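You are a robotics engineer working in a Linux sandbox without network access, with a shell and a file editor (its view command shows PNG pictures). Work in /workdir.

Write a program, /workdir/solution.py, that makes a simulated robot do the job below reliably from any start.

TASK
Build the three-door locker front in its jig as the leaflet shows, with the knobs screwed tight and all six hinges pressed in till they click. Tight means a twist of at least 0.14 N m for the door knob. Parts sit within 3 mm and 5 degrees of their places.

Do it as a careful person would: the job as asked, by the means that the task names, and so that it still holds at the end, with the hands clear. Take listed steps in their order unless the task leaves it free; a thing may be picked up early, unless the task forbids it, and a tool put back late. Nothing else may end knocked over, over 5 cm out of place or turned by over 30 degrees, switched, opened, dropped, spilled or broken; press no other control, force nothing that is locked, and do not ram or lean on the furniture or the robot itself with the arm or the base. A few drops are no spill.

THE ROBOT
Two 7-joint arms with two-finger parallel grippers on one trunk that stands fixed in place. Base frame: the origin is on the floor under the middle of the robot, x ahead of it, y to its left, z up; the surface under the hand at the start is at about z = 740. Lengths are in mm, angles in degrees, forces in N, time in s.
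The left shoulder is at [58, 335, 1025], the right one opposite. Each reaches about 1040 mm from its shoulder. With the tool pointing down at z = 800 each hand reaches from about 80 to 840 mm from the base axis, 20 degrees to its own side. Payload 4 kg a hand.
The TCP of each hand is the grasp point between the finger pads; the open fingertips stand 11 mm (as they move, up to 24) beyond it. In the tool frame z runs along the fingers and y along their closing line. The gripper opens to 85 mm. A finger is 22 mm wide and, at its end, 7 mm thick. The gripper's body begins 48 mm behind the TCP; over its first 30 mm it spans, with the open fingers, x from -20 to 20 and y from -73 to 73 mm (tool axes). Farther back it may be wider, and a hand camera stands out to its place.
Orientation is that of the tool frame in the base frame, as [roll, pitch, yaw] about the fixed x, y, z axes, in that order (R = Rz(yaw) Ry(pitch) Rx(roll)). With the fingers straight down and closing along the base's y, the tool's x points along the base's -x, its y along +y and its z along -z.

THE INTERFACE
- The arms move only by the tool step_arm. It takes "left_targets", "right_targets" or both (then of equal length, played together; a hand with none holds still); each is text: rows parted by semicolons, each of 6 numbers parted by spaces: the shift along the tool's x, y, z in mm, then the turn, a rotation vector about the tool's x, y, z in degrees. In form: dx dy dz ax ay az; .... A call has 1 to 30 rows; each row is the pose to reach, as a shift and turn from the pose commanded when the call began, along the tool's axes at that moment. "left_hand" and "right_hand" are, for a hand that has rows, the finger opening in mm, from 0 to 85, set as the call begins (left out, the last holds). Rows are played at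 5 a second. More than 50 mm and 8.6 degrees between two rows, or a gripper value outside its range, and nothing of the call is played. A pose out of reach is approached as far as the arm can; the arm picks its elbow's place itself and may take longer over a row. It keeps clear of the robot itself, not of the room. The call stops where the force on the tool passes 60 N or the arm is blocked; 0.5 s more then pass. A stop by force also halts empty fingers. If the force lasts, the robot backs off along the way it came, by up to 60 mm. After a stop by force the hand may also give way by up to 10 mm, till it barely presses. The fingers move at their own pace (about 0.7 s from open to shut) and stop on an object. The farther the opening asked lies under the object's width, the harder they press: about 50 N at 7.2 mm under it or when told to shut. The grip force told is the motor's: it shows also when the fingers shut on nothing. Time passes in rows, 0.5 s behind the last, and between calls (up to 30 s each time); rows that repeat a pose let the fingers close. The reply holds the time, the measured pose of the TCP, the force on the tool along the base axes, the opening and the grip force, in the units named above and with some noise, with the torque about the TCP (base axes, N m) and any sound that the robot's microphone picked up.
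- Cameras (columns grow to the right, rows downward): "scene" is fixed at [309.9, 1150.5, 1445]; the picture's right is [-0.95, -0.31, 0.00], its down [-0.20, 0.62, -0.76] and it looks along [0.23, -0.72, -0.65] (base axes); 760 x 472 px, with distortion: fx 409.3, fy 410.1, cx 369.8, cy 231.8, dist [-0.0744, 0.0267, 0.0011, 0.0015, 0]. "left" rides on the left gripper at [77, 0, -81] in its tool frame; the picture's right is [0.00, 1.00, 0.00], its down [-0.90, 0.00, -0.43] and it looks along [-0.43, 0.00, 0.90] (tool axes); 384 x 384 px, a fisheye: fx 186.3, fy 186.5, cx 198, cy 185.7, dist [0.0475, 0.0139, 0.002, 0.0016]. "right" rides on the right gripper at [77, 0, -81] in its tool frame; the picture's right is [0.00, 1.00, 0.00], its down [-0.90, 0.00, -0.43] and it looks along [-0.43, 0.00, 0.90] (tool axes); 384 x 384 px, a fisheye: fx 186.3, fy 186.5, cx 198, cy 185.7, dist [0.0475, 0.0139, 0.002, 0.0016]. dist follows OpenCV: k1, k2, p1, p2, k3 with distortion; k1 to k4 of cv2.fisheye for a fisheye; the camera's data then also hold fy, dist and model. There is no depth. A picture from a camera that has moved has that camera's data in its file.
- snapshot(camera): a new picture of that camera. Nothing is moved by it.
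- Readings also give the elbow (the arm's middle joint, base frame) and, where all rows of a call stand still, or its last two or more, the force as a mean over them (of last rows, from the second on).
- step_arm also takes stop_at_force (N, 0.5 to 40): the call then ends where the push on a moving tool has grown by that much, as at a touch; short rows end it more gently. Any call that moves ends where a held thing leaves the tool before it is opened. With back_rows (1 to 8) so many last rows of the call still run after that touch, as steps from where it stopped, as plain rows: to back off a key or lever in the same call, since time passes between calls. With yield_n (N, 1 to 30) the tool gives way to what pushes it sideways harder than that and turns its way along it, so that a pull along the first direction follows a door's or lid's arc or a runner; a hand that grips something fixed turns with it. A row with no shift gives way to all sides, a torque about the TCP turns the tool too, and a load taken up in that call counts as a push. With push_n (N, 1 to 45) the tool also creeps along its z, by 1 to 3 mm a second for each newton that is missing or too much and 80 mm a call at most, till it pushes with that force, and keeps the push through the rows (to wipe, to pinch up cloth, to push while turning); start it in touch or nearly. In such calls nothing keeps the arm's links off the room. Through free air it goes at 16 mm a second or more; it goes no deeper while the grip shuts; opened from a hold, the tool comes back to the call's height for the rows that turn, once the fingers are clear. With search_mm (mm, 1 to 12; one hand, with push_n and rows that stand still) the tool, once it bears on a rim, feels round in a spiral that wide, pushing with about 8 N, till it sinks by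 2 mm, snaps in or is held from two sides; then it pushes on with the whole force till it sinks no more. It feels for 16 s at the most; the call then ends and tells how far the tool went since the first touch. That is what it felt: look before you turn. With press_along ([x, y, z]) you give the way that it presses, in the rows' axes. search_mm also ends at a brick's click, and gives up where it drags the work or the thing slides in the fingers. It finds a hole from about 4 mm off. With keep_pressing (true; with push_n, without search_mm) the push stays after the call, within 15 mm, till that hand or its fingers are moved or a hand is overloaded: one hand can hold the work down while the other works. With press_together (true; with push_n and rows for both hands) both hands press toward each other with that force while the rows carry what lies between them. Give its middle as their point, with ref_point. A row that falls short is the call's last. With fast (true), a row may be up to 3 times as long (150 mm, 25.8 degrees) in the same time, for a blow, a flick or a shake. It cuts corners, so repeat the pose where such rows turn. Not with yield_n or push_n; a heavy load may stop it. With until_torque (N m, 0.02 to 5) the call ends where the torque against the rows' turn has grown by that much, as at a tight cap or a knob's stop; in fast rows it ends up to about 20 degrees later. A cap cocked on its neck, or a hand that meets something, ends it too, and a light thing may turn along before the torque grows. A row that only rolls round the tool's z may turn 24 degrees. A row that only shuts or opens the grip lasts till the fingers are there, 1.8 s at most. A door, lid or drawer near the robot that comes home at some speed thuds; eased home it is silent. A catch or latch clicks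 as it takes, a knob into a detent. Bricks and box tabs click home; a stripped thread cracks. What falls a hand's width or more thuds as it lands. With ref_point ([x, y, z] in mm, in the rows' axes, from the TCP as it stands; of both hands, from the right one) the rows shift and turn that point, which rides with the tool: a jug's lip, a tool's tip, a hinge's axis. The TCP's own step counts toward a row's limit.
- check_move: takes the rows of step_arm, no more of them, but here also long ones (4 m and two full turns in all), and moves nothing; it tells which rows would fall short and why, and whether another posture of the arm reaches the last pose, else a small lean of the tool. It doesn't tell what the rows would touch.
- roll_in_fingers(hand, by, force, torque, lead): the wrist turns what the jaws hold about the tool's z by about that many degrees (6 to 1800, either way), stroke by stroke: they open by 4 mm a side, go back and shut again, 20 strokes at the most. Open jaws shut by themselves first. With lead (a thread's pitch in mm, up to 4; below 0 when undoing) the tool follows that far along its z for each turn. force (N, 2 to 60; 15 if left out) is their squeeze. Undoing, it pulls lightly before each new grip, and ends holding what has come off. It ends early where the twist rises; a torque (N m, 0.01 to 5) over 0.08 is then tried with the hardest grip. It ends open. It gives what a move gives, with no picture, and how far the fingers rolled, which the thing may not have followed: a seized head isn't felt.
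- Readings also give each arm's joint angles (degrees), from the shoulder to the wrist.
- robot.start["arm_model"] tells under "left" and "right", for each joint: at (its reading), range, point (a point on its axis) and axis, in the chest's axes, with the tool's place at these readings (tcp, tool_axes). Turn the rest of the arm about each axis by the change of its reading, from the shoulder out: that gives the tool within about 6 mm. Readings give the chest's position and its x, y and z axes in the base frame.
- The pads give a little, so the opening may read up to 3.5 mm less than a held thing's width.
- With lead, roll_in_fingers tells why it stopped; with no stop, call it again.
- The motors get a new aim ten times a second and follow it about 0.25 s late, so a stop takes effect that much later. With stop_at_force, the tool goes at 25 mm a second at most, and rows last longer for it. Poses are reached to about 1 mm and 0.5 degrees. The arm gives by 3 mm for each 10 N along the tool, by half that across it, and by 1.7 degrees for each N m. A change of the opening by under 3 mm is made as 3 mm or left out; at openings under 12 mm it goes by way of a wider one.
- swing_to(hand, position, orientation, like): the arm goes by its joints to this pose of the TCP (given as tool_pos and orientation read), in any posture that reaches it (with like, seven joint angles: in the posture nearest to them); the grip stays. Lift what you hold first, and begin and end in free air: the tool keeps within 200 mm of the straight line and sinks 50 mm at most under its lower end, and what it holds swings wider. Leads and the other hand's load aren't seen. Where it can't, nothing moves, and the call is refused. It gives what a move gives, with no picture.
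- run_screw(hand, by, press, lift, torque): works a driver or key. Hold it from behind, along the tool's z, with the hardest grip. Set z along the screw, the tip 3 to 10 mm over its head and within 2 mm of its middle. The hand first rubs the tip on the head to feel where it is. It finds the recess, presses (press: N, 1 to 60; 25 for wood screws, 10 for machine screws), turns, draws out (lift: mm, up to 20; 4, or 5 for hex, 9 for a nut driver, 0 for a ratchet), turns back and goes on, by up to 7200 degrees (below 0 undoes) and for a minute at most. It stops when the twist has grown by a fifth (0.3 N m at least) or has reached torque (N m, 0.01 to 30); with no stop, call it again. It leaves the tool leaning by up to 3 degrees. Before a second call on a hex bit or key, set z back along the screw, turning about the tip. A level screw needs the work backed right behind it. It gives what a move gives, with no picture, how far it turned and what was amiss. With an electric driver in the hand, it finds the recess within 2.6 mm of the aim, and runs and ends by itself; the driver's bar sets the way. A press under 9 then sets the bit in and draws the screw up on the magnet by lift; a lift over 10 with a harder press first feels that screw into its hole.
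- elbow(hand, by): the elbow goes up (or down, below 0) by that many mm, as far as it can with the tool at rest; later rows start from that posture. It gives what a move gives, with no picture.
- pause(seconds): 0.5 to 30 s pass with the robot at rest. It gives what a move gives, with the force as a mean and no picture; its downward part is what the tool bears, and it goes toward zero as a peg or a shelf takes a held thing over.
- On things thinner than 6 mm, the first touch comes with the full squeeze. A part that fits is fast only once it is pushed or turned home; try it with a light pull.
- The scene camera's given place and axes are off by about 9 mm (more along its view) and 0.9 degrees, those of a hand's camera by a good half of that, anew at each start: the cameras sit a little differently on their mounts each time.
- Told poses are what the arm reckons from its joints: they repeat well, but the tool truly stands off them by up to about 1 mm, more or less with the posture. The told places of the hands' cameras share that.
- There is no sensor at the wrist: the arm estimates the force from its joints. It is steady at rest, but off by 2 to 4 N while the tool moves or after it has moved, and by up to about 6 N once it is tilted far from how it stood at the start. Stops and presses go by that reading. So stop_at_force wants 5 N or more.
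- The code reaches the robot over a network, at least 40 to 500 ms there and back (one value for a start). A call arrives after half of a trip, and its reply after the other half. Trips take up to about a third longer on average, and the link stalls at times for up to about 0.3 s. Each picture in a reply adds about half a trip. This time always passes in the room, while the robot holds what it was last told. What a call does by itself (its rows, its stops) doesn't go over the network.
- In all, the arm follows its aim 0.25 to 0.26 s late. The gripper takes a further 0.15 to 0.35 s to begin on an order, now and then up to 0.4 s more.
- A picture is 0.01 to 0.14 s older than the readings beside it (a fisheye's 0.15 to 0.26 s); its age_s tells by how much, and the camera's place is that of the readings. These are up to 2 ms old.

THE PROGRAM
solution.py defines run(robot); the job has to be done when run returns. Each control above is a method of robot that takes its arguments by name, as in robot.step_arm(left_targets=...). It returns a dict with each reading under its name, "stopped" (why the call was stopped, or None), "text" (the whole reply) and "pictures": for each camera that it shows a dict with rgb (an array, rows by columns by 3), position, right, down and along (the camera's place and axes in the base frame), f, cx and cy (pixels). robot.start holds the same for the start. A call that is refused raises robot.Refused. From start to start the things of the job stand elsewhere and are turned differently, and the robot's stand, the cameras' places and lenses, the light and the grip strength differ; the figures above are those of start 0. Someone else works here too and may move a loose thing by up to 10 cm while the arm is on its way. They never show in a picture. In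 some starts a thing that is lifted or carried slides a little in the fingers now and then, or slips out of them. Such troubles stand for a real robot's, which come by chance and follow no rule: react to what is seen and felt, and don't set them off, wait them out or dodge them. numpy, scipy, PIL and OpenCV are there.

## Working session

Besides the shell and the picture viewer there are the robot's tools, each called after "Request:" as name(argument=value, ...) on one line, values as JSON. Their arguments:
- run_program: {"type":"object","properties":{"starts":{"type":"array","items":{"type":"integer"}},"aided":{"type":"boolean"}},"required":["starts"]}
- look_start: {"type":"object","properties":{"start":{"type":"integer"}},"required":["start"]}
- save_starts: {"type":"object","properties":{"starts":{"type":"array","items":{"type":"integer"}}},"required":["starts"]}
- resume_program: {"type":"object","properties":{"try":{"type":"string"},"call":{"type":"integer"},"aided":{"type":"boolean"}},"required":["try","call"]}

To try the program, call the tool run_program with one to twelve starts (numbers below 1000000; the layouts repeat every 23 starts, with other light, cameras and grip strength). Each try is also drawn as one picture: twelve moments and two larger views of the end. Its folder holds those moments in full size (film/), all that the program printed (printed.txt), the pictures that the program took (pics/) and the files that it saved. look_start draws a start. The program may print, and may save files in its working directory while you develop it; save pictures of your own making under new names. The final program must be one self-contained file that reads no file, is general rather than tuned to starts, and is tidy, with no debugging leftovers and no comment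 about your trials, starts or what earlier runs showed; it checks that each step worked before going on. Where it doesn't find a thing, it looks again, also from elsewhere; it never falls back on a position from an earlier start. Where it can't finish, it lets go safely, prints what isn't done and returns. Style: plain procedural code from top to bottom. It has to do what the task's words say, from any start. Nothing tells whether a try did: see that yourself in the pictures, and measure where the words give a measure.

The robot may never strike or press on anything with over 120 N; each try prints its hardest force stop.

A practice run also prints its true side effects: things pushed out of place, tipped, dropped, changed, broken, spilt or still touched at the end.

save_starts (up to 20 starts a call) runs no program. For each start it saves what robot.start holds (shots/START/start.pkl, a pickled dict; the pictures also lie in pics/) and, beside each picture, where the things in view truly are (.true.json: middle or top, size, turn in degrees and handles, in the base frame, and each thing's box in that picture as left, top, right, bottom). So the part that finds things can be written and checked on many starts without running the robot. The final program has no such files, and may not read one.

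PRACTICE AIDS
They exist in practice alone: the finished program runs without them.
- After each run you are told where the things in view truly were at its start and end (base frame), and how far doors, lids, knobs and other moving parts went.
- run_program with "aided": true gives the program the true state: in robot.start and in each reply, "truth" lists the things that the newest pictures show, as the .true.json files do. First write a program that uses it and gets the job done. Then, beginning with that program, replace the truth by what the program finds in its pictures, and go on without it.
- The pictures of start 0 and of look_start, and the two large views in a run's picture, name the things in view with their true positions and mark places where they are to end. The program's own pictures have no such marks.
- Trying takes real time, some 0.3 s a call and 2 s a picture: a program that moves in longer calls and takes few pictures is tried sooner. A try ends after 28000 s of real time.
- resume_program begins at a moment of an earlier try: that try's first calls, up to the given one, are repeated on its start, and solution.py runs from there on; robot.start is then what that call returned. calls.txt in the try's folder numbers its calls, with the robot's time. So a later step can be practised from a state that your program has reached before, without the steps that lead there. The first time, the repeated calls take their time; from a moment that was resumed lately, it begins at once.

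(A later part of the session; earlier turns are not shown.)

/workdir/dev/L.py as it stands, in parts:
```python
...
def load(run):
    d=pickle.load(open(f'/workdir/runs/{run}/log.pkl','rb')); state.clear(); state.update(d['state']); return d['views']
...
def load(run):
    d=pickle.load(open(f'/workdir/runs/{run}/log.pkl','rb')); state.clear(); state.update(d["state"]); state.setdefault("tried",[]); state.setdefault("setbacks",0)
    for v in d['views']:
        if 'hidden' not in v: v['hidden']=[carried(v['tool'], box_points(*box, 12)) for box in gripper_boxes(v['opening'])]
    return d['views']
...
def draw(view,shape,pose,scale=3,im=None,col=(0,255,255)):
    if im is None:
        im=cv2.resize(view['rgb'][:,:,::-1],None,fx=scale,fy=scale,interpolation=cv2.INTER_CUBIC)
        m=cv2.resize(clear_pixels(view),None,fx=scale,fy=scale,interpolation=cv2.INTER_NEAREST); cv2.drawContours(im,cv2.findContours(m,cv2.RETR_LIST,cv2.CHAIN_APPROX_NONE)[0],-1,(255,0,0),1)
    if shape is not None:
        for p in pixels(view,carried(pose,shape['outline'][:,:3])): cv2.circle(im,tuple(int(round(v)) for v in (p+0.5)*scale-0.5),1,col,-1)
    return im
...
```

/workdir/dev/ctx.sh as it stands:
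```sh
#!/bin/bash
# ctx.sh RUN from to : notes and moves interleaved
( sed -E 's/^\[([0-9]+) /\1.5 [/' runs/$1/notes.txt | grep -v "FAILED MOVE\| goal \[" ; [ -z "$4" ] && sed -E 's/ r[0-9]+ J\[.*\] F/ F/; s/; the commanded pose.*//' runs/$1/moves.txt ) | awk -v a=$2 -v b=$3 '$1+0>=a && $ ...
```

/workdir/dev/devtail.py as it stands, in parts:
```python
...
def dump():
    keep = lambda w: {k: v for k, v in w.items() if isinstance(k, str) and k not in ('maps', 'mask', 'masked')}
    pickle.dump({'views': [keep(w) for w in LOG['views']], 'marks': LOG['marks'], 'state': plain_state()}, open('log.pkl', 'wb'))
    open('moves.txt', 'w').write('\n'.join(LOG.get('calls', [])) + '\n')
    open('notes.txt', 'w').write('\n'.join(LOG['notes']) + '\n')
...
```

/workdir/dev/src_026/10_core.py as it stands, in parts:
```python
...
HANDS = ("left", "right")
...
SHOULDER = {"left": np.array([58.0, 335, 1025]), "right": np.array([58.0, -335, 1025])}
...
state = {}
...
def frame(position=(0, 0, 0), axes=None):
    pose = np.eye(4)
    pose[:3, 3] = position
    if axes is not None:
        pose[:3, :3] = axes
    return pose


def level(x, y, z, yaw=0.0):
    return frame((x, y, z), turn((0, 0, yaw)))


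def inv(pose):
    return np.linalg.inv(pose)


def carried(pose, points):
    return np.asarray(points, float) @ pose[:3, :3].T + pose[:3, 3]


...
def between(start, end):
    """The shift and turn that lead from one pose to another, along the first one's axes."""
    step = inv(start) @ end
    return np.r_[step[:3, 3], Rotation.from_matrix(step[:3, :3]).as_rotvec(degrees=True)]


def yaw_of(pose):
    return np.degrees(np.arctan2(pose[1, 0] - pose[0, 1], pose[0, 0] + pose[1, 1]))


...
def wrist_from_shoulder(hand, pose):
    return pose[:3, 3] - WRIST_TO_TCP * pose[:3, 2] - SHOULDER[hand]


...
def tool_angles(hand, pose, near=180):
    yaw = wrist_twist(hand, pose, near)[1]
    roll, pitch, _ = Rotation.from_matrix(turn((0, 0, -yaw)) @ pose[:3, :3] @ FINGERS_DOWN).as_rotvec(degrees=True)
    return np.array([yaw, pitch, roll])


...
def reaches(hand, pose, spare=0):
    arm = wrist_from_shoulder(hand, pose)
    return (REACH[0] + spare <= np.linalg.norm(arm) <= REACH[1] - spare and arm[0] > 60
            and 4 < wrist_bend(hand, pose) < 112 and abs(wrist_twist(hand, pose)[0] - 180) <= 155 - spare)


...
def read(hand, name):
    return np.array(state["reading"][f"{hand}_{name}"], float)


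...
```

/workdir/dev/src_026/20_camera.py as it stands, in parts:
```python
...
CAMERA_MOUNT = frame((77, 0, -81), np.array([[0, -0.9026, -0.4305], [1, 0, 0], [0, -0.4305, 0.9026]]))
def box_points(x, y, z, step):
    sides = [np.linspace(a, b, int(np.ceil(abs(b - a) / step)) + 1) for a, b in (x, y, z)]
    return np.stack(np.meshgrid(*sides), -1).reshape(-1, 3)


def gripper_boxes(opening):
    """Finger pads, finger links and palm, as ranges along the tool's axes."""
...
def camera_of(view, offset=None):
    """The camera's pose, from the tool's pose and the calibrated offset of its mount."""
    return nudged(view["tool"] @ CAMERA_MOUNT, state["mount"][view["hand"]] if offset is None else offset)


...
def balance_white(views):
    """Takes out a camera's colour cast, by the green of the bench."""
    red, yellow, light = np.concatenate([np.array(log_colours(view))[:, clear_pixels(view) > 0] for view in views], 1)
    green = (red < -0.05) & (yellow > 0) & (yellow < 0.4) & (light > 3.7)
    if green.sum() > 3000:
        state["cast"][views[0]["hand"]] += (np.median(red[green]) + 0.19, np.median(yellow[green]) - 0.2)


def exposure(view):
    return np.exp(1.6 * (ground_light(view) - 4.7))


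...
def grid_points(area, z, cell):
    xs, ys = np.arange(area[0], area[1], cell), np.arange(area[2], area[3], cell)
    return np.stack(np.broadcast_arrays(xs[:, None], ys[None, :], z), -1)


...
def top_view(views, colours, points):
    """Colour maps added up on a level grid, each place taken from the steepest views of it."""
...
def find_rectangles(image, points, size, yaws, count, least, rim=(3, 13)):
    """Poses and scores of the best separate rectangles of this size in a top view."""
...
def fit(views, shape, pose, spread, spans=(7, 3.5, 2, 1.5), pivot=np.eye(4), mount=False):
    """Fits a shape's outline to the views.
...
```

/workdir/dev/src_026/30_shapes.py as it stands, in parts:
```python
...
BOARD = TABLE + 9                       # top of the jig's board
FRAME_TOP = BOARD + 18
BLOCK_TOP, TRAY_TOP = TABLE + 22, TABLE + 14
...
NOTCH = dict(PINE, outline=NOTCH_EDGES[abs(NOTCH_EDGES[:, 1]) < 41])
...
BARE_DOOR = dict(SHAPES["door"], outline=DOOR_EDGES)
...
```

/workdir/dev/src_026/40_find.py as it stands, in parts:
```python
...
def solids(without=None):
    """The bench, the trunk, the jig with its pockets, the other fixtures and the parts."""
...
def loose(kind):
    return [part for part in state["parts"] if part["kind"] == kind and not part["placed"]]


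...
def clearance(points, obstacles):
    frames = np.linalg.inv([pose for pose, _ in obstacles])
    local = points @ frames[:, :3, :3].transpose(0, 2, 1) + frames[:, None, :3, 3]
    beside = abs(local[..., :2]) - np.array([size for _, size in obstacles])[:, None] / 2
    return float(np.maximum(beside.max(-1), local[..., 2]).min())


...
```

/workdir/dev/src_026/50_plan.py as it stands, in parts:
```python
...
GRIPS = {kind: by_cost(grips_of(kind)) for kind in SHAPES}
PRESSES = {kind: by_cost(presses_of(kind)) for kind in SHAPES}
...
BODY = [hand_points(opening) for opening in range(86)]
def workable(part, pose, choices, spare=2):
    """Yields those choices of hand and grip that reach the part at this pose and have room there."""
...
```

View /workdir/m.png

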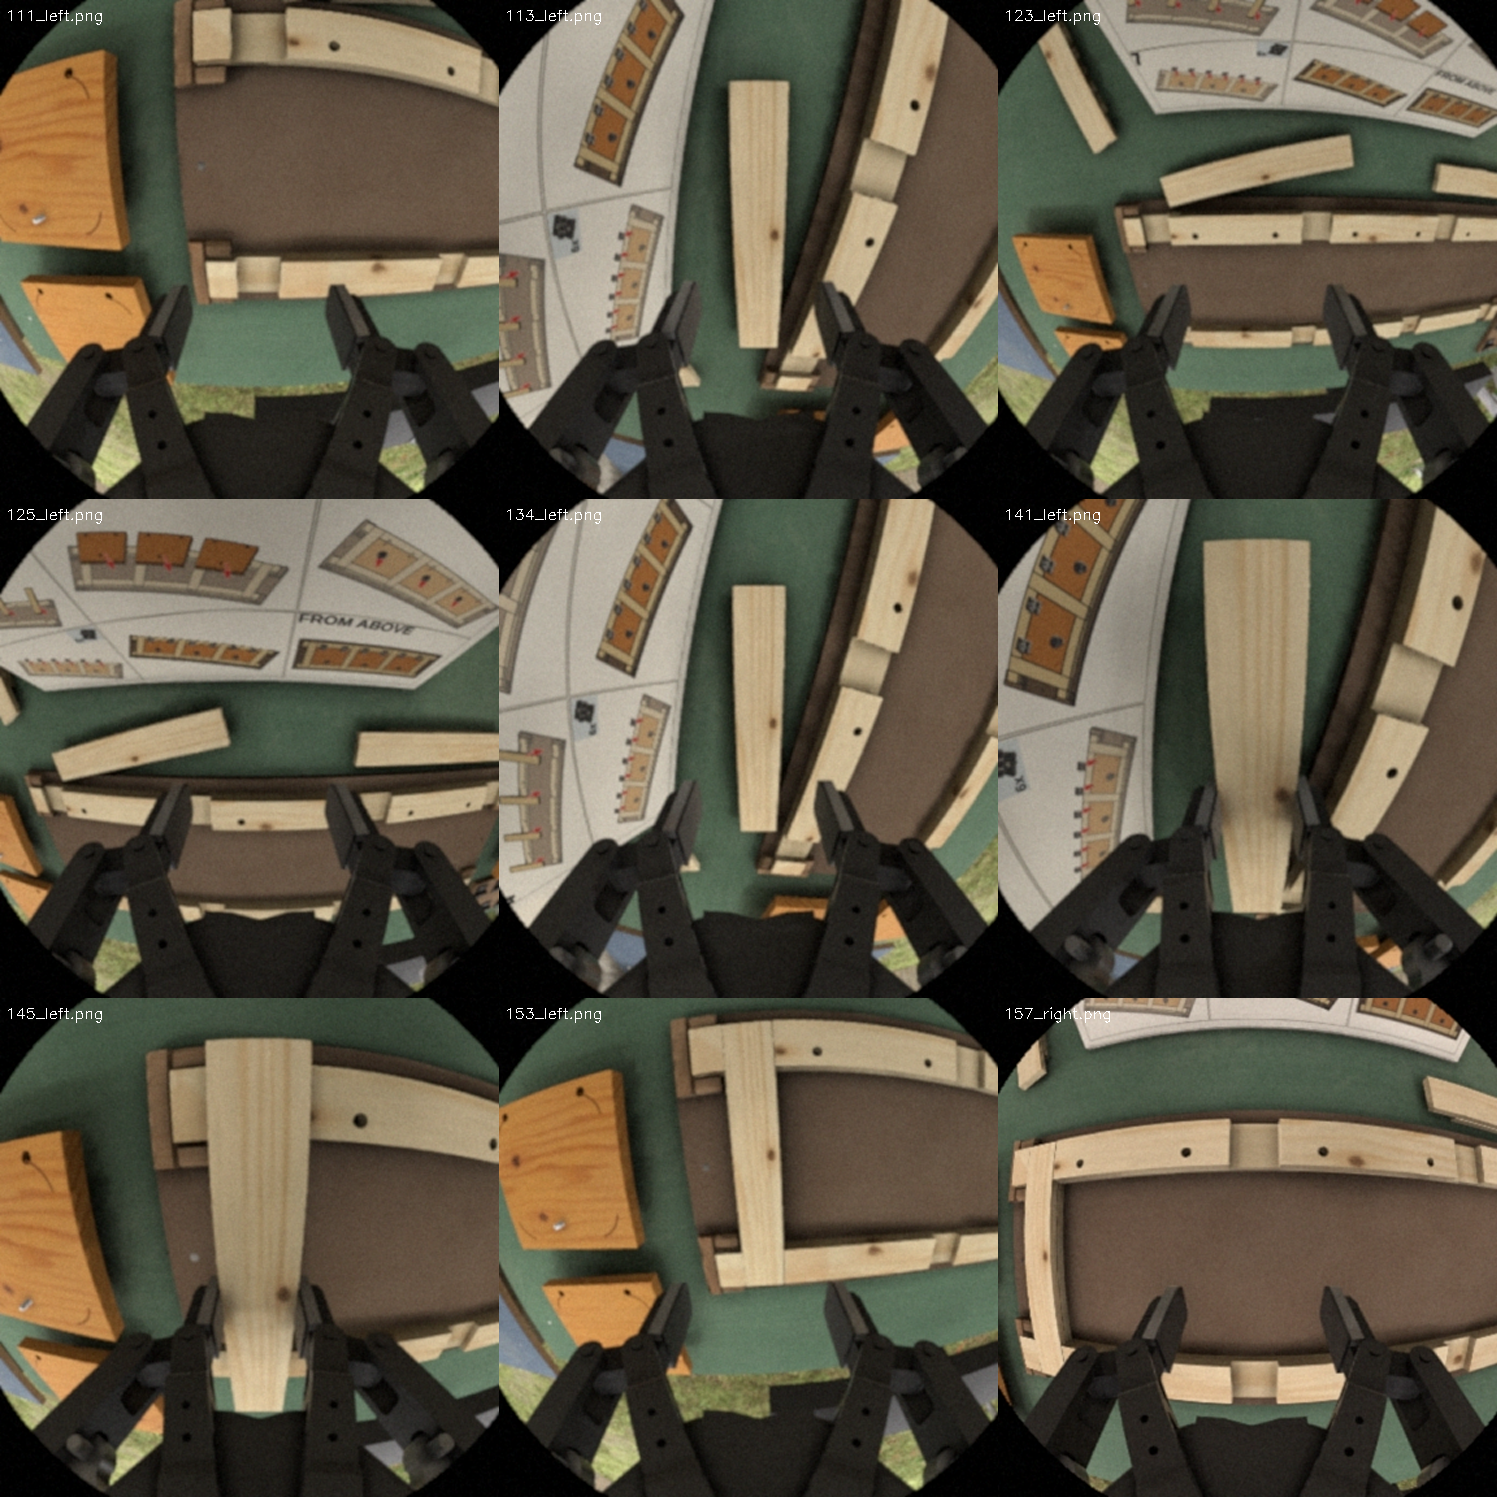

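```bash
cd /workdir; cat dev/L.py; cat runs/026_start234/pics/157_right.json; cat dev/devtail.py; cat dev/mk.py
```

```text
import sys,pickle,json,glob,numpy as np,cv2
sys.path.insert(0,'/workdir/dev')
from geo import mont
src=''.join(open(f).read() for f in sorted(glob.glob('/workdir/src/[0-9]*.py')))
exec(compile(src,'all.py','exec'))
np.set_printoptions(suppress=True,precision=2,linewidth=200)
def load(run):
    d=pickle.load(open(f'/workdir/runs/{run}/log.pkl','rb')); state.clear(); state.update(d['state']); return d['views']
def topim(view,x,y,z,w,h,res):
    "up=+x right=-y"
    u,v=np.meshgrid(np.arange(int(w/res))*res,np.arange(int(h/res))*res)
    P=np.stack([x+h/2-v,y+w/2-u,0*u+z],-1); m=pixels(view,P).astype(np.float32)
    return cv2.remap(view['rgb'],m[...,0],m[...,1],cv2.INTER_CUBIC)[:,:,::-1].copy()
def mosaic(views,area,z,cell):
    pts=grid_points(area,z,cell); tot=0;W=1e-12
    for view in views:
        where=pixels(view,pts); ray=camera_of(view)[:3,3]-pts
        w=((sample(clear_pixels(view),where)>0.99)*(ray[...,2]/np.linalg.norm(ray,axis=-1))**16)[...,None]
        tot=tot+w*sample(view['rgb'],where);W=W+w
    return np.clip(tot/W,0,255).astype(np.uint8)[::-1,::-1,::-1].copy()
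def load(run):
    d=pickle.load(open(f'/workdir/runs/{run}/log.pkl','rb')); state.clear(); state.update(d["state"]); state.setdefault("tried",[]); state.setdefault("setbacks",0)
    for v in d['views']:
        if 'hidden' not in v: v['hidden']=[carried(v['tool'], box_points(*box, 12)) for box in gripper_boxes(v['opening'])]
    return d['views']
def truth(s):
    seen={}
    for n in range(s%23,130,23):
        for f in glob.glob(f'/workdir/shots/{n}/pics/*.true.json'):
            for t in json.load(open(f))['things']:
                if not any(k[0]==t['name'] and np.hypot(k[1][0]-t['centre'][0],k[1][1]-t['centre'][1])<5 for k in seen): seen[(t['name'],tuple(t['centre']))]=t
    return list(seen.values())
def jig_of(s):
    d=min([t['centre'] for t in truth(s) if t['name']=='locker door'],key=lambda c:c[1]); return level(round(d[0]+10,-1),round(d[1]+478,-1),BOARD)
def draw(view,shape,pose,scale=3,im=None,col=(0,255,255)):
    if im is None:
        im=cv2.resize(view['rgb'][:,:,::-1],None,fx=scale,fy=scale,interpolation=cv2.INTER_CUBIC)
        m=cv2.resize(clear_pixels(view),None,fx=scale,fy=scale,interpolation=cv2.INTER_NEAREST); cv2.drawContours(im,cv2.findContours(m,cv2.RETR_LIST,cv2.CHAIN_APPROX_NONE)[0],-1,(255,0,0),1)
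    if shape is not None:
        for p in pixels(view,carried(pose,shape['outline'][:,:3])): cv2.circle(im,tuple(int(round(v)) for v in (p+0.5)*scale-0.5),1,col,-1)
    return im
def note(*a): print(*a)
def homes_of(kind): return [state["jig"] @ level(*place) for place in HOMES[kind][0]]
{"position": [622.8, 259.2, 936.5], "right": [0.0, -1.0, 0.0013], "down": [-0.9996, 0.0, 0.0279], "along": [-0.0279, -0.0012, -0.9996], "f": 186.3, "cx": 198.0, "cy": 185.7, "fy": 186.5, "dist": [0.0475, 0.0139, 0.002, 0.0016], "model": "fisheye", "age_s": 0.177}

import pickle, time, traceback, base64, zlib
np.set_printoptions(suppress=True, precision=2, linewidth=200)
LOG = {'views': [], 'marks': {}, 'notes': []}
_picture = picture
def picture(hand):
    view = _picture(hand); LOG['views'].append(view); view['n'] = len(LOG['views']) - 1
    view['stack'] = [f.name for f in traceback.extract_stack()[-4:-1]]; view['t'] = state['reading']['t']
    return view
_order = order
def order(control, **arguments):
    if control != 'check_move': state['calls'] = state.get('calls', 0) + 1
    reply = _order(control, **arguments)
    if 'left_tool_pos' in reply:
        h = arguments.get('hand') or ('left' if 'left_targets' in arguments else 'right')
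        extra = [l[:200] for l in reply['text'].split('\n') if not l.startswith(('left_', 'right_', 'chest', 't:', 'left joints', 'right joints'))]
        LOG.setdefault('calls', []).append(f"{state['calls']} t{reply['t']:.0f} {traceback.extract_stack()[-5].name}/{traceback.extract_stack()[-4].name} {control[:4]} {h[0]} {read(h,'tool_pos')} {tool_angles(h,tool(h)).round()} r{np.linalg.norm(wrist_from_shoulder(h,tool(h))):.0f} J{read(h,'joint angles').round()} E{read(h,'elbow').round()} F{read(h,'wrist_force')} w{read(h,'width')} {extra or ''}")
    return reply
def plain_state():
    return {k: ({a: b for a, b in v.items() if a not in ('pictures', 'truth')} if k == 'reading' else v) for k, v in state.items() if k != 'robot'}
def mark(name):
    LOG['marks'][name] = pickle.dumps(plain_state())
QUIET = False
def note(*items):
    line = f"[{state.get('calls',0)} t{state['reading']['t']:.0f} v{len(LOG['views'])-1}] " + ' '.join(f'{v:.2f}' if isinstance(v, float) else str(v) for v in items)
    LOG['notes'].append(line)
    if not QUIET: print(line)
def dump():
    keep = lambda w: {k: v for k, v in w.items() if isinstance(k, str) and k not in ('maps', 'mask', 'masked')}
    pickle.dump({'views': [keep(w) for w in LOG['views']], 'marks': LOG['marks'], 'state': plain_state()}, open('log.pkl', 'wb'))
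    open('moves.txt', 'w').write('\n'.join(LOG.get('calls', [])) + '\n')
    open('notes.txt', 'w').write('\n'.join(LOG['notes']) + '\n')
def rep(h, tag=''):
    r = state['reading']; note(tag, r[h+'_tool_pos'], r[h+'_orientation'], 'F', r[h+'_wrist_force'], 'M', r[h+'_moment'], 'w', r[h+'_width'], [l[:400] for l in r['text'].split('\n') if not l.startswith(('left_', 'right_', 'chest', 't:', 'left joints', 'right joints'))])
def restore(robot):
    state.update(pickle.loads(zlib.decompress(base64.b64decode(SAVED)))); state.update(robot=robot); state.setdefault("tried",[])
    if 'left_tool_pos' in robot.start: state['reading'] = robot.start
_move = move
def move(hand, *goals, **k):
    try: _move(hand, *goals, **k)
    except Trouble:
        rep(hand, 'FAILED MOVE'); note(read(hand, 'joint angles'), 'goal', goals[-1][:3, 3], tool_angles(hand, goals[-1]), len(goals)); raise
"mk.py experiment [run mark] -> solution.py"
import sys,glob,pickle,zlib,base64
s=''.join(open(f).read() for f in sorted(glob.glob('/workdir/src/[0-9]*.py')))+open('/workdir/dev/devtail.py').read()
if len(sys.argv)>2:
    b=pickle.load(open(f'/workdir/runs/{sys.argv[2]}/log.pkl','rb'))['marks'][sys.argv[3]]
    s+=f'SAVED="{base64.b64encode(zlib.compress(b)).decode()}"\n'; print('resume at call',pickle.loads(b)['calls'])
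s+=open(sys.argv[1]).read()
compile(s,'s','exec'); open('/workdir/solution.py','w').write(s)
```

```bash
cd /workdir; cat > dev/R.py <<'E'
exec(open('/workdir/dev/L.py').read())
def rebuilt(run,n,opening=70):
    f=glob.glob(f'/workdir/runs/{run}/pics/{int(n):03d}_*.png')[0]; j=json.load(open(f[:-3]+'json'))
    v=dict(j,rgb=cv2.imread(f)[:,:,::-1].copy(),hand=f.split('_')[-1][:-4])
    R=np.array([j['right'],j['down'],j['along']]).T; U,_,Vt=np.linalg.svd(R)
    v['tool']=frame(j['position'],U@Vt)@inv(CAMERA_MOUNT); v['dist']=np.array(v['dist'])
    v['hidden']=[carried(v['tool'], box_points(*box, 12)) for box in gripper_boxes(opening)]
    return v
E
cat > dev/t20.py <<'E'
exec(open('/workdir/dev/R.py').read())
run='026_start234'
state.update(parts=[], fixtures=[], mount={hand: np.zeros(6) for hand in HANDS},cast={hand: np.zeros(2) for hand in HANDS},tried=[],setbacks=0)
ov=[rebuilt(run,n,85) for n in (7,9)]; balance_white(ov)
points = grid_points((200, 900, -600, 1000), BLOCK_TOP + 18, 3)
doors = find_rectangles(top_view(ov, ["orange"], points), points, (147, 157), range(-45, 45, 3), 3, 0.6)
door = min((pose for pose, _ in doors), key=lambda pose: np.linalg.norm(pose[:3, 3] - SHOULDER['right']))
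views=[rebuilt(run,n,85) for n in (12,14,16,19,21,24,26)]
for yaw in (0,90):
    pose,share = fit(views, BARE_DOOR, door @ level(0, 0, 0, yaw), (20, 20, 6, 3, 3, 5), (16, 8, 3, 1.5), mount=True)
    print(pose[:3,3],share,state['mount'])
    if share>0.85: break
    state['mount']['right']=np.zeros(6)
state['jig']=level(600,160.5,BOARD)
pickle.dump(state,open('/tmp/s234.pkl','wb'))
ims=[]
for n in (157,170,183,194):
  v=rebuilt(run,n); im=None; print(n,camera_of(v)[:3,3],exposure(v))
  for x in (-93,93):
    m=level(600+x,258.5,FRAME_TOP); p,s=fit([v],NOTCH,m,(3,3,0,0,0,0),(4,2.5,1.5,1.5)); print(between(m,p),s)
    im=draw(v,NOTCH,p,2,im)
  ims.append(im)
cv2.imwrite('m.png',np.vstack([np.hstack(ims[:2]),np.hstack(ims[2:])]))
E
python3 dev/t20.py
```

```text
[ 590.12 -317.79  779.08] 0.9987661954413873 {'left': array([0., 0., 0., 0., 0., 0.]), 'right': array([ 1.46, -2.62,  2.04,  0.39,  0.03,  0.1 ])}
157 [625.36 257.74 934.39] 0.8501951
[0. 0. 0. 0. 0. 0.] 0.0
[-0.41  0.28  0.    0.    0.    0.  ] 0.97
170 [626.56 257.63 953.3 ] 0.7979011
[0. 0. 0. 0. 0. 0.] 0.0
[-0.44 -0.19  0.    0.    0.    0.  ] 0.97
183 [627.19 255.34 975.12] 0.9687904
[0. 0. 0. 0. 0. 0.] 0.0
[-0.57 -0.44  0.    0.    0.    0.  ] 0.9466666666666667
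194 [624.87 256.94 935.3 ] 0.8415751
[0. 0. 0. 0. 0. 0.] 0.0
[-0.85 -0.23  0.    0.    0.    0.  ] 0.97
```

View /workdir/m.png

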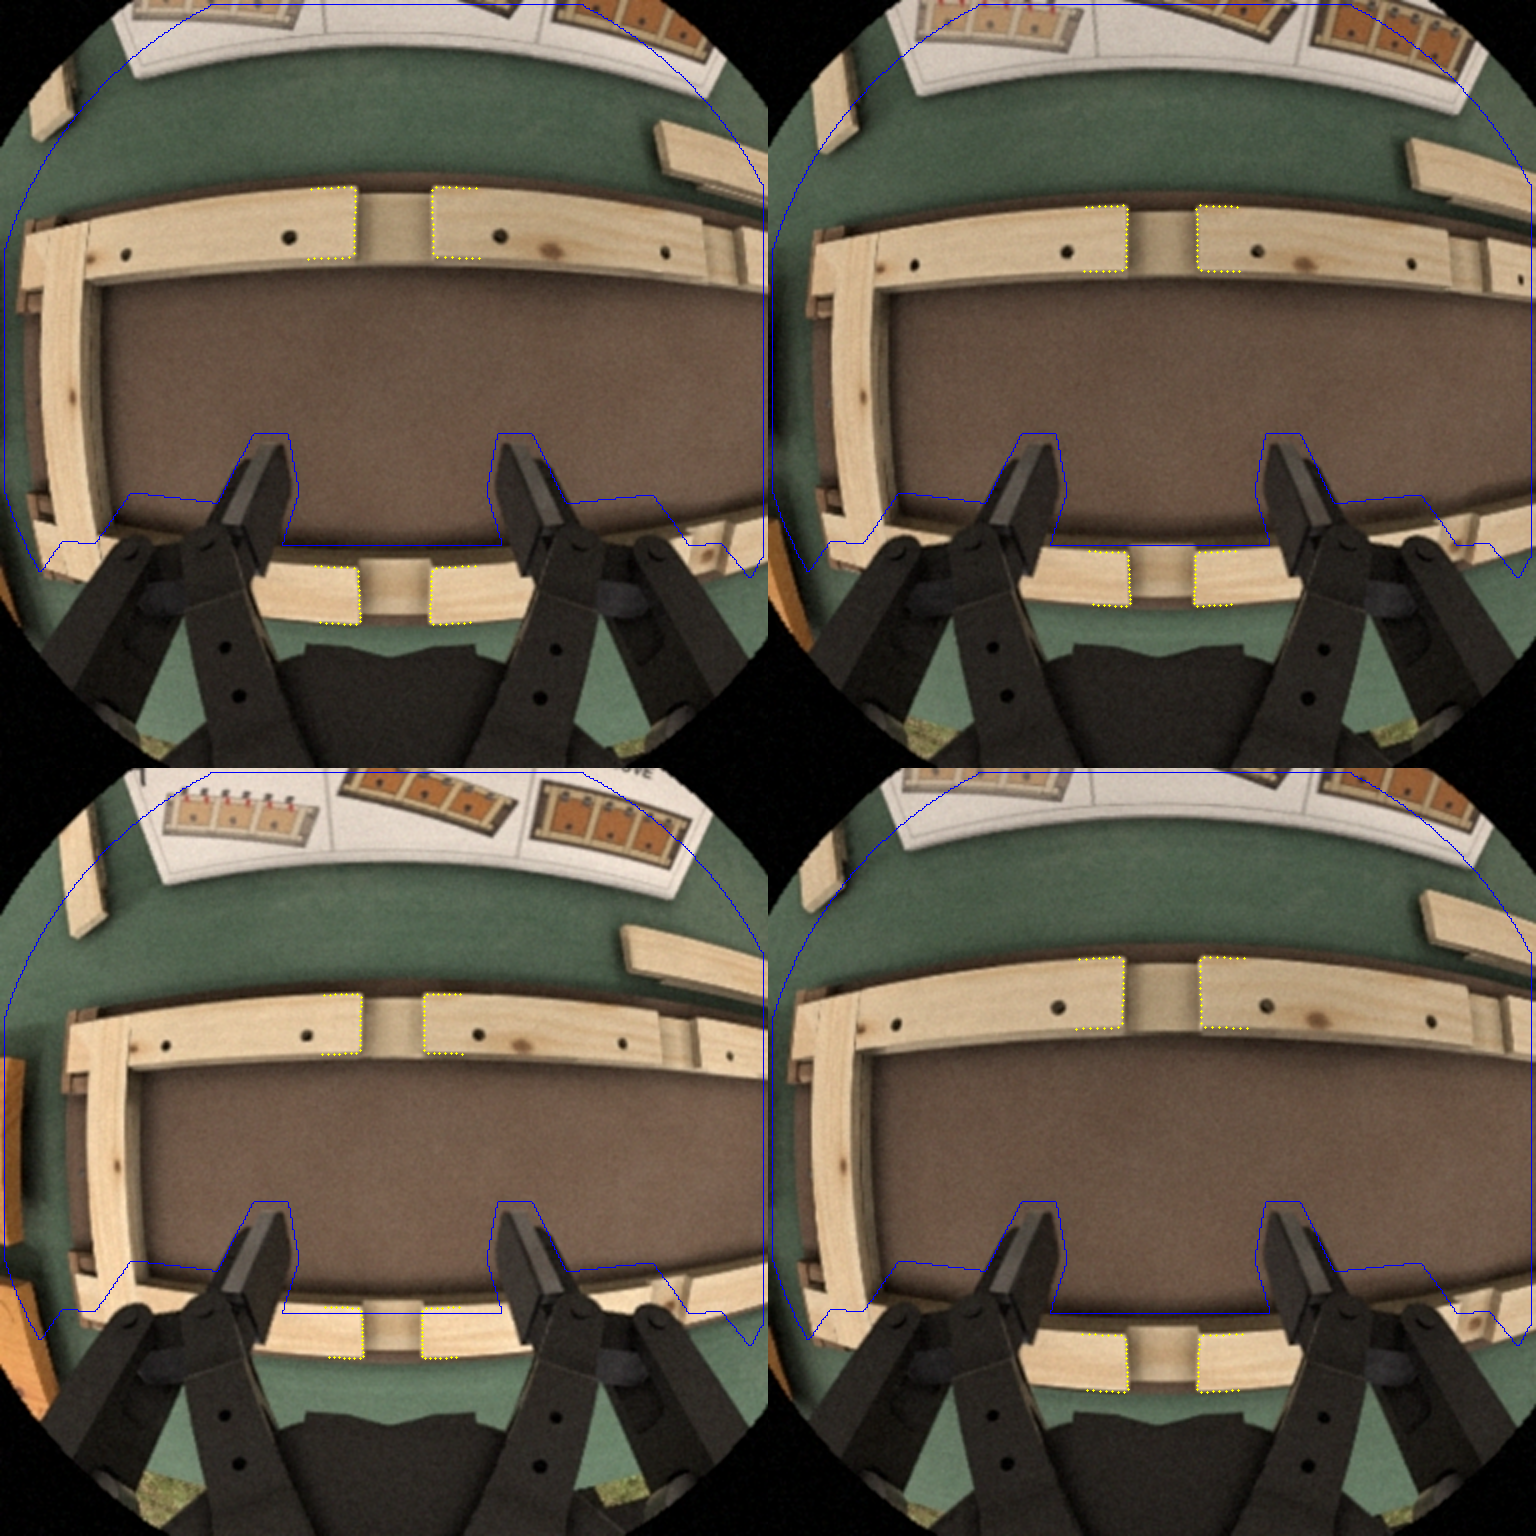

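```bash
cd /workdir; for r in runs/026_*; do echo $r $(ls $r/pics/*.png | wc -l) $(tail -1 $r/calls.txt) $(stat -c %y $r/calls.txt | cut -c12-19); done; ls -l --time-style=full-iso runs/026_start234/pics/*.png | awk '{print $7,$9}' | sed -n '1~12p;$p' | cut -c1-8,19-; grep -n "drag\|step stile\|examined stile\|SETBACK" runs/026_start232/notes.txt | head -30 | cut -c1-200
```

```text
runs/026_start230 105 517 1813.4 s step_arm 00:00:00
runs/026_start231 104 519 1768.8 s step_arm 00:00:00
runs/026_start232 129 325 702.1 s step_arm 00:00:00
runs/026_start233 134 625 2029.0 s step_arm 00:00:00
runs/026_start234 116 280 445.8 s snapshot 00:00:00
runs/026_start235 110 537 1698.8 s step_arm 00:00:00
runs/026_start236 140
runs/026_start237 119 578 1860.1 s step_arm 00:00:00
runs/026_start238 124 573 1713.3 s step_arm 00:00:00
runs/026_start239 110 517 1762.6 s step_arm 00:00:00
runs/026_start240 118 556 1983.0 s step_arm 00:00:00
runs/026_start241 114 564 1833.7 s step_arm 00:00:00
00:00:00 runs/026_start234/pics/000_left.png
00:00:00 runs/026_start234/pics/031_left.png
00:00:00 runs/026_start234/pics/064_left.png
00:00:00 runs/026_start234/pics/113_left.png
00:00:00 runs/026_start234/pics/163_right.png
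00:00:00 runs/026_start234/pics/192_right.png
00:00:00 runs/026_start234/pics/220_right.png
00:00:00 runs/026_start234/pics/248_right.png
00:00:00 runs/026_start234/pics/276_right.png
00:00:00 runs/026_start234/pics/304_right.png
00:00:00 runs/026_start234/pics/319_right.png
38:[90 t193 v31] step stile fit left 0.00 [763.31 471.15] [600.37 408.15] 0.00
48:[112 t251 v36] step stile fit left 20.00 [752.79 196.56] [600.8  212.15] 0.00
57:[131 t287 v41] step stile relay left 84.50 [ 815.89 -110.98] [ 552.59 -296.85] 0.00
62:[143 t317 v43] step stile fit right 0.00 [ 552.92 -296.01] [601.24  16.15] 0.00
71:[163 t362 v48] step stile drag left 43.00 [888.15 760.21] [792.15 760.21] 0.00
73:[169 t386 v49] dragged [-97.3    2.04] [-92.3   2.2   0.1] [ 4.8 -4.2  6.3]
74:[179 t401 v53] examined stile [792.59 765.15] [793.32 765.04 758.  ] 0.00 0.78
75:[179 t401 v53] SETBACK no stile is within reach of a grip 
76:[187 t416 v57] examined stile [792.59 765.15] [793.59 764.82 758.  ] 0.00 0.78
77:[187 t416 v57] SETBACK no stile is within reach of a grip 
78:[195 t430 v61] examined stile [792.59 765.15] [793.4  764.97 758.  ] 0.00 0.99
79:[195 t430 v61] SETBACK no stile is within reach of a grip 
80:[203 t444 v65] examined stile [792.59 765.15] [793.55 765.12 758.  ] 0.00 0.96
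81:[203 t444 v65] SETBACK no stile is within reach of a grip 
82:[211 t458 v69] examined stile [792.59 765.15] [793.78 764.99 758.  ] 0.00 0.76
83:[211 t458 v69] SETBACK no stile is within reach of a grip 
84:[219 t475 v73] examined stile [792.59 765.15] [793.44 765.01 758.  ] 0.00 0.87
85:[219 t475 v73] SETBACK no stile is within reach of a grip 
86:[227 t492 v77] examined stile [792.59 765.15] [793.37 765.36 758.  ] 0.00 0.82
87:[227 t492 v77] SETBACK no stile is within reach of a grip 
88:[235 t508 v81] examined stile [792.59 765.15] [793.31 765.41 758.  ] 0.00 0.82
89:[235 t508 v81] SETBACK no stile is within reach of a grip 
90:[243 t525 v85] examined stile [792.59 765.15] [793.61 764.74 758.  ] 0.00 0.98
91:[243 t525 v85] SETBACK no stile is within reach of a grip 
92:[251 t541 v89] examined stile [792.59 765.15] [793.5 765.3 758. ] 0.00 0.72
93:[251 t541 v89] SETBACK no stile is within reach of a grip 
94:[259 t558 v93] examined stile [792.59 765.15] [793.48 765.24 758.  ] 0.00 0.82
95:[259 t558 v93] SETBACK no stile is within reach of a grip 
96:[267 t575 v97] examined stile [792.59 765.15] [793.33 765.15 758.  ] 0.00 0.95
97:[267 t575 v97] SETBACK no stile is within reach of a grip tail: cannot open 'runs/026_start236/calls.txt' for reading: No such file or directory
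stat: cannot statx 'runs/026_start236/calls.txt': No such file or directory
```

View /workdir/runs/026_start232/film.png

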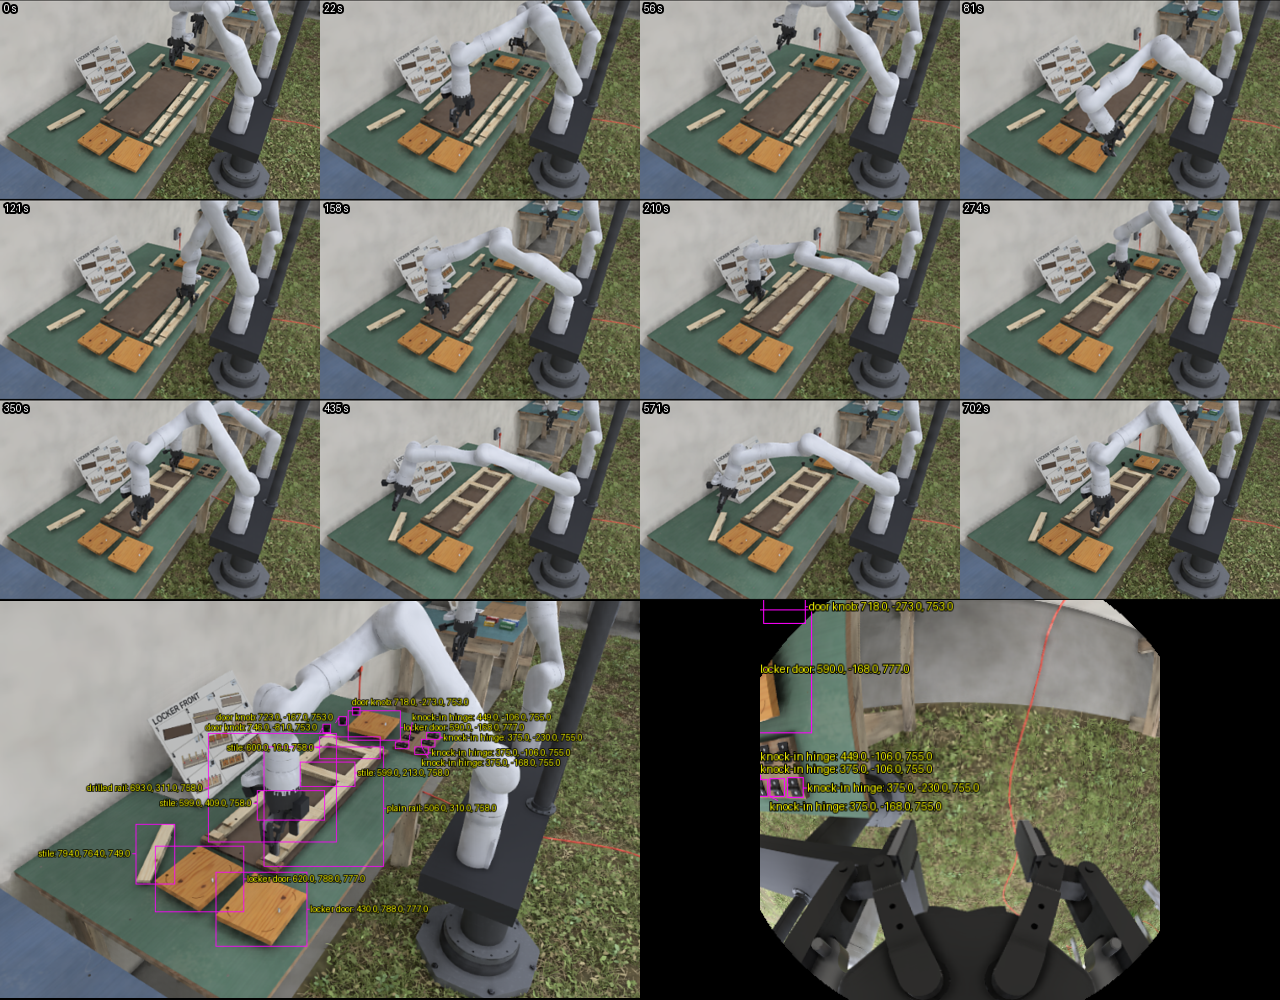

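```bash
cd /workdir; bash dev/ctx.sh 026_start232 160 172; cat > dev/t21.py <<'E'
exec(open('/workdir/dev/L.py').read())
import time
V=load('026_start232')
d=pickle.load(open('runs/026_start232/log.pkl','rb')); print(list(d['marks']))
for p in state['parts']: print(p['kind'],p['pose'][:3,3],round(yaw_of(p['pose'])),p['placed'],p['lost'])
part=loose('stile')[0]
print(len(list(workable(part,part['pose'],GRIPS['stile']))), len(list(workable(part,part['pose'],PRESSES['stile']))))
for hand,g in GRIPS['stile']:
    at=part['pose']@g['pose']
    if hand=='left':
        r=np.linalg.norm(wrist_from_shoulder(hand,at))
        if r<745: print(g['cost'],round(r),reaches(hand,at),round(clearance(carried(at,BODY[g['opening']]),solids(part)),1),tool_angles(hand,at).round(),g['pose'][:3,3].round())
E
python3 dev/t21.py | head -80
```

```text
160 t358 carry_out/release step r [599.6 16.4 775.9] [-179. -0. -0.] F[-0.5 -3. 0.9] w46.8 
161 t360 rise/move step r [598.9 16.3 811.2] [-179. -0. -0.] F[ 1.2 0.7 -0.7] w46.8 
162 t362 travel/move step r [543.7 16.7 855.3] [-179. -0. -0.] F[ 0.4 -0.7 -1.4] w69.9 
163.5 [t362 v48] verify stile [ 0.13 -0.63 -0.57 0.55 0.56 0.31] 0.85
163.5 [t362 v48] step stile drag left 43.00 [888.15 760.21] [792.15 760.21] 0.00
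164 t370 travel/move step r [ 419.4 -578.9 950.8] [-180. 0. 0.] F[ 1.4 -0.3 1.7] w69.9 
165 t374 travel/move step l [827.6 741.5 835.3] [197. 42. -0.] F[ 0.5 -3.7 -1.2] w60.3 
166.5 [t374 v49] inspect stile [ 1.72 -1.7 0. 0. 0. 0.08] 0.98
167 t377 travel/move step l [874.5 752.7 798.4] [197. 42. -0.] F[-0.2 -3.4 -1. ] w0.0 
168 t380 drag/touch_top step l [874.4 753.4 784.3] [197. 42. -0.] F[-0.6 -3.5 1.2] w0.0 ["stopped in row 11 (left hand): the force on the tool changed by as much as was a
169 t386 carry_out/drag step l [782.1 755.6 784.4] [197. 43. 0.] F[ 4.8 -4.2 6.3] w0.0 
169.5 [t386 v49] dragged [-97.3 2.04] [-92.3 2.2 0.1] [ 4.8 -4.2 6.3]
170 t388 rise/move step l [777.2 756.2 808.4] [197. 42. 0.] F[ 0.5 -4.1 -2. ] w0.0 
171 t389 rise/move step l [781.8 755.7 819.6] [197. 43. -0.] F[-0.2 -3.3 -0.7] w0.0 
172 t392 travel/move step l [782.4 751.5 904.4] [210. 24. 0.] F[ 1. -1.7 -0.4] w69.9 
['known', 'plain rail0', 'drilled rail0', 'stile3', 'stile2', 'stile1']
door [617.96 789.92 780.  ] -3 False False
door [ 590.08 -167.69  780.  ] 2 False False
door [429.44 789.45 780.  ] 2 False False
drilled rail [693.59 310.35 767.  ] 0 True False
plain rail [507.63 310.31 767.  ] 0 True False
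stile [599.87 213.17 767.  ] 90 True False
stile [599.45  16.81 767.  ] 90 True False
stile [599.42 409.03 767.  ] 90 True False
hinge [ 448.47 -167.66  756.  ] 0 False False
hinge [ 375.17 -228.46  756.  ] 0 False False
hinge [ 448.24 -105.28  756.  ] 0 False False
hinge [ 374.95 -166.33  756.  ] 0 False False
hinge [ 374.74 -104.28  756.  ] 0 False False
hinge [ 449.22 -228.42  756.  ] 0 False False
knob [ 718.2  -271.37  760.  ] -90 False False
knob [ 723.19 -165.76  760.  ] -90 False False
knob [745.63 -81.85 760.  ] -90 False False
stile [793.39 765.13 758.  ] 28 False True
0 9
```

```bash
cd /workdir; grep -h "step .* drag" runs/0[12]*/notes.txt | wc -l; grep -l "step .* drag" runs/02*/notes.txt; grep -h -A3 "step .* drag" runs/02[2-6]*/notes.txt | cut -c1-150 | head -40; cat dev/ed.py; cat dev/chkplan.py
```

```text
20
runs/022_start13/notes.txt
runs/022_start17/notes.txt
runs/023_start18/notes.txt
runs/023_start40/notes.txt
runs/026_start232/notes.txt
runs/026_start237/notes.txt
runs/026_start238/notes.txt
runs/026_start240/notes.txt
[167 t258 v59] step stile drag left 26.00 [819.75 698.28] [767.75 608.22] 0.00
[169 t263 v60] inspect stile [-0.36 -0.84  0.    0.    0.    0.  ] 0.98
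[172 t273 v60] dragged [-52.01 -89.16] [-52.1 -90.  -15.6] [-1.   1.8 -0.5]
[181 t283 v64] examined stile [795.1  640.32] [793.28 640.93 758.  ] 0.00 0.84
[181 t283 v64] step stile drag left 18.00 [793.28 640.93] [773.28 606.29] 0.00
[183 t287 v65] inspect stile [ 0.22 -0.3   0.    0.    0.    0.03] 0.98
[186 t295 v65] dragged [-20.35 -34.52] [-18.6 -30.6   0.3] [-0.2  3.9  8.9]
[196 t306 v69] examined stile [780.1  613.32] [778.58 613.   758.  ] 0.00 0.99
--
[109 t231 v36] step stile drag right 18.00 [ 845.25 -198.46] [ 826.62 -268.  ] 0.00
[112 t241 v37] inspect stile [-0.47 -0.38  0.    0.    0.   -0.08] 0.98
[115 t252 v37] dragged [-18.27 -69.06] [-16.5 -69.5   0.1] [0.4 0.5 8.1]
[125 t268 v41] examined stile [ 826.24 -266.96] [ 826.86 -268.47  758.  ] 0.00 0.99
[125 t268 v41] step stile drag left 18.00 [853.85 333.68] [822.94 341.96] 0.00
[128 t282 v42] inspect stile [0.95 0.48 0.   0.   0.   0.04] 0.98
[131 t292 v42] dragged [-31.88   7.83] [-31.4   6.4  -5.8] [-1.3 -1.2  4.8]
[140 t306 v46] examined stile [844.24 336.04] [844.81 336.46 758.  ] 0.00 0.87
[140 t306 v46] step stile drag left 18.00 [844.81 336.46] [824.03 348.46] 0.00
[142 t312 v47] inspect stile [-0.18 -0.05  0.    0.    0.   -0.03] 0.98
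[145 t321 v47] dragged [-20.6   12.04] [-18.7  10.6  -0.1] [0.2 0.6 7.1]
[155 t336 v51] examined stile [826.24 345.04] [827.08 345.99 758.  ] 0.00 0.90
--
[220 t486 v65] step stile drag right 42.00 [ 973.24 -184.5 ] [ 829.24 -184.5 ] 0.00
[224 t502 v66] inspect stile [-1.09  0.3   0.    0.    0.   -0.18] 0.98
[227 t515 v66] dragged [-142.97   -0.46] [-144.2   -1.5  -13.1] [ 0.2 -0.9  4.5]
[236 t530 v70] examined stile [ 889.24 -185.96] [ 888.39 -185.72  758.  ] 0.00 0.99
[236 t530 v70] step stile drag right 26.00 [ 888.39 -185.72] [ 811.11 -206.43] 0.00
[238 t536 v71] inspect stile [0.24 0.22 0.   0.   0.   0.03] 0.98
[241 t547 v71] dragged [-77.5  -20.94] [-76.7 -20.9 -18. ] [1.3 0.6 3.8]
[250 t562 v75] examined stile [ 868.24 -188.96] [ 868.88 -188.41  758.  ] 0.00 0.96
[250 t562 v75] step stile drag right 26.00 [ 868.88 -188.41] [827.46 -33.86] 0.00
[252 t567 v76] inspect stile [-0.35 -0.08  0.    0.    0.    0.03] 0.98
[255 t581 v76] dragged [-41.09 154.71] [-41.  156.    0.2] [-2.9 -0.8  7.5]
[265 t596 v80] examined stile [826.24 -32.96] [826.91 -33.06 758.  ] 0.00 0.96
--
[148 t264 v46] step stile drag left 26.00 [853.51 659.84] [714.41 622.57] 0.00
[151 t273 v47] inspect stile [ 0.75 -0.38  0.    0.    0.   -0.06] 0.98
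[154 t285 v47] dragged [-139.92  -37.13] [-140.9  -36.8  -17.4] [1.6 0.1 1.2]
[163 t297 v51] examined stile [751.33 640.4 ] [752.38 638.94 758.  ] 0.00 0.96
--
def edit(f, *pairs):
    s=open(f).read()
    for a,b in pairs:
        assert s.count(a)==1,(f,a,s.count(a))
        s=s.replace(a,b)
    open(f,'w').write(s)
def cut(f,a,b,new):
    s=open(f).read(); i=s.index(a); j=s.index(b,i) if b else len(s); open(f,'w').write(s[:i]+new+s[j:])
exec(open('/workdir/dev/L.py').read())
import time,os
note=lambda *a:None
for run in sys.argv[1:]:
    s=int(run.split('start')[1]); f=f'/workdir/dev/stock{s}.pkl'
    if not os.path.exists(f):
        V=load(run); sv=V[:20]; state.update(jig=jig_of(s),parts=[],fixtures=[]); state['cast']={h:np.zeros(2) for h in HANDS}
        for h in HANDS: balance_white([v for v in sv if v['hand']==h][:2])
        take_stock(sv); pickle.dump({k:state[k] for k in ('jig','parts','fixtures','leaflet')},open(f,'wb'))
    state.clear(); state.update(pickle.load(open(f,'rb')),tried=[]); t0=time.time(); out=[]
    for kind in ("plain rail","drilled rail","stile","door","knob","hinge"):
        homes=homes_of(kind); o=kind[:5]+':'
        while homes and len(o)<90:
            try: m=next_move(kind,homes)
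            except Trouble: o+=f' FAIL{len(homes)}'; break
            o+=f" {m['hand'][0].upper()}{m['grip']['cost']:.0f}"+({'relay':'>'+m['part']['kind'][0],'drag':f"~{gap(m['part']['pose'],m['target']):.0f}",'fit':''}[m['how']])
            m['part']['pose']=m['target']
            if m['how']=='fit': m['part']['placed']=True; homes=[h for h in homes if gap(h,m['target'])>5]
        out.append(o)
    print(s,' | '.join(out),round(time.time()-t0))
```

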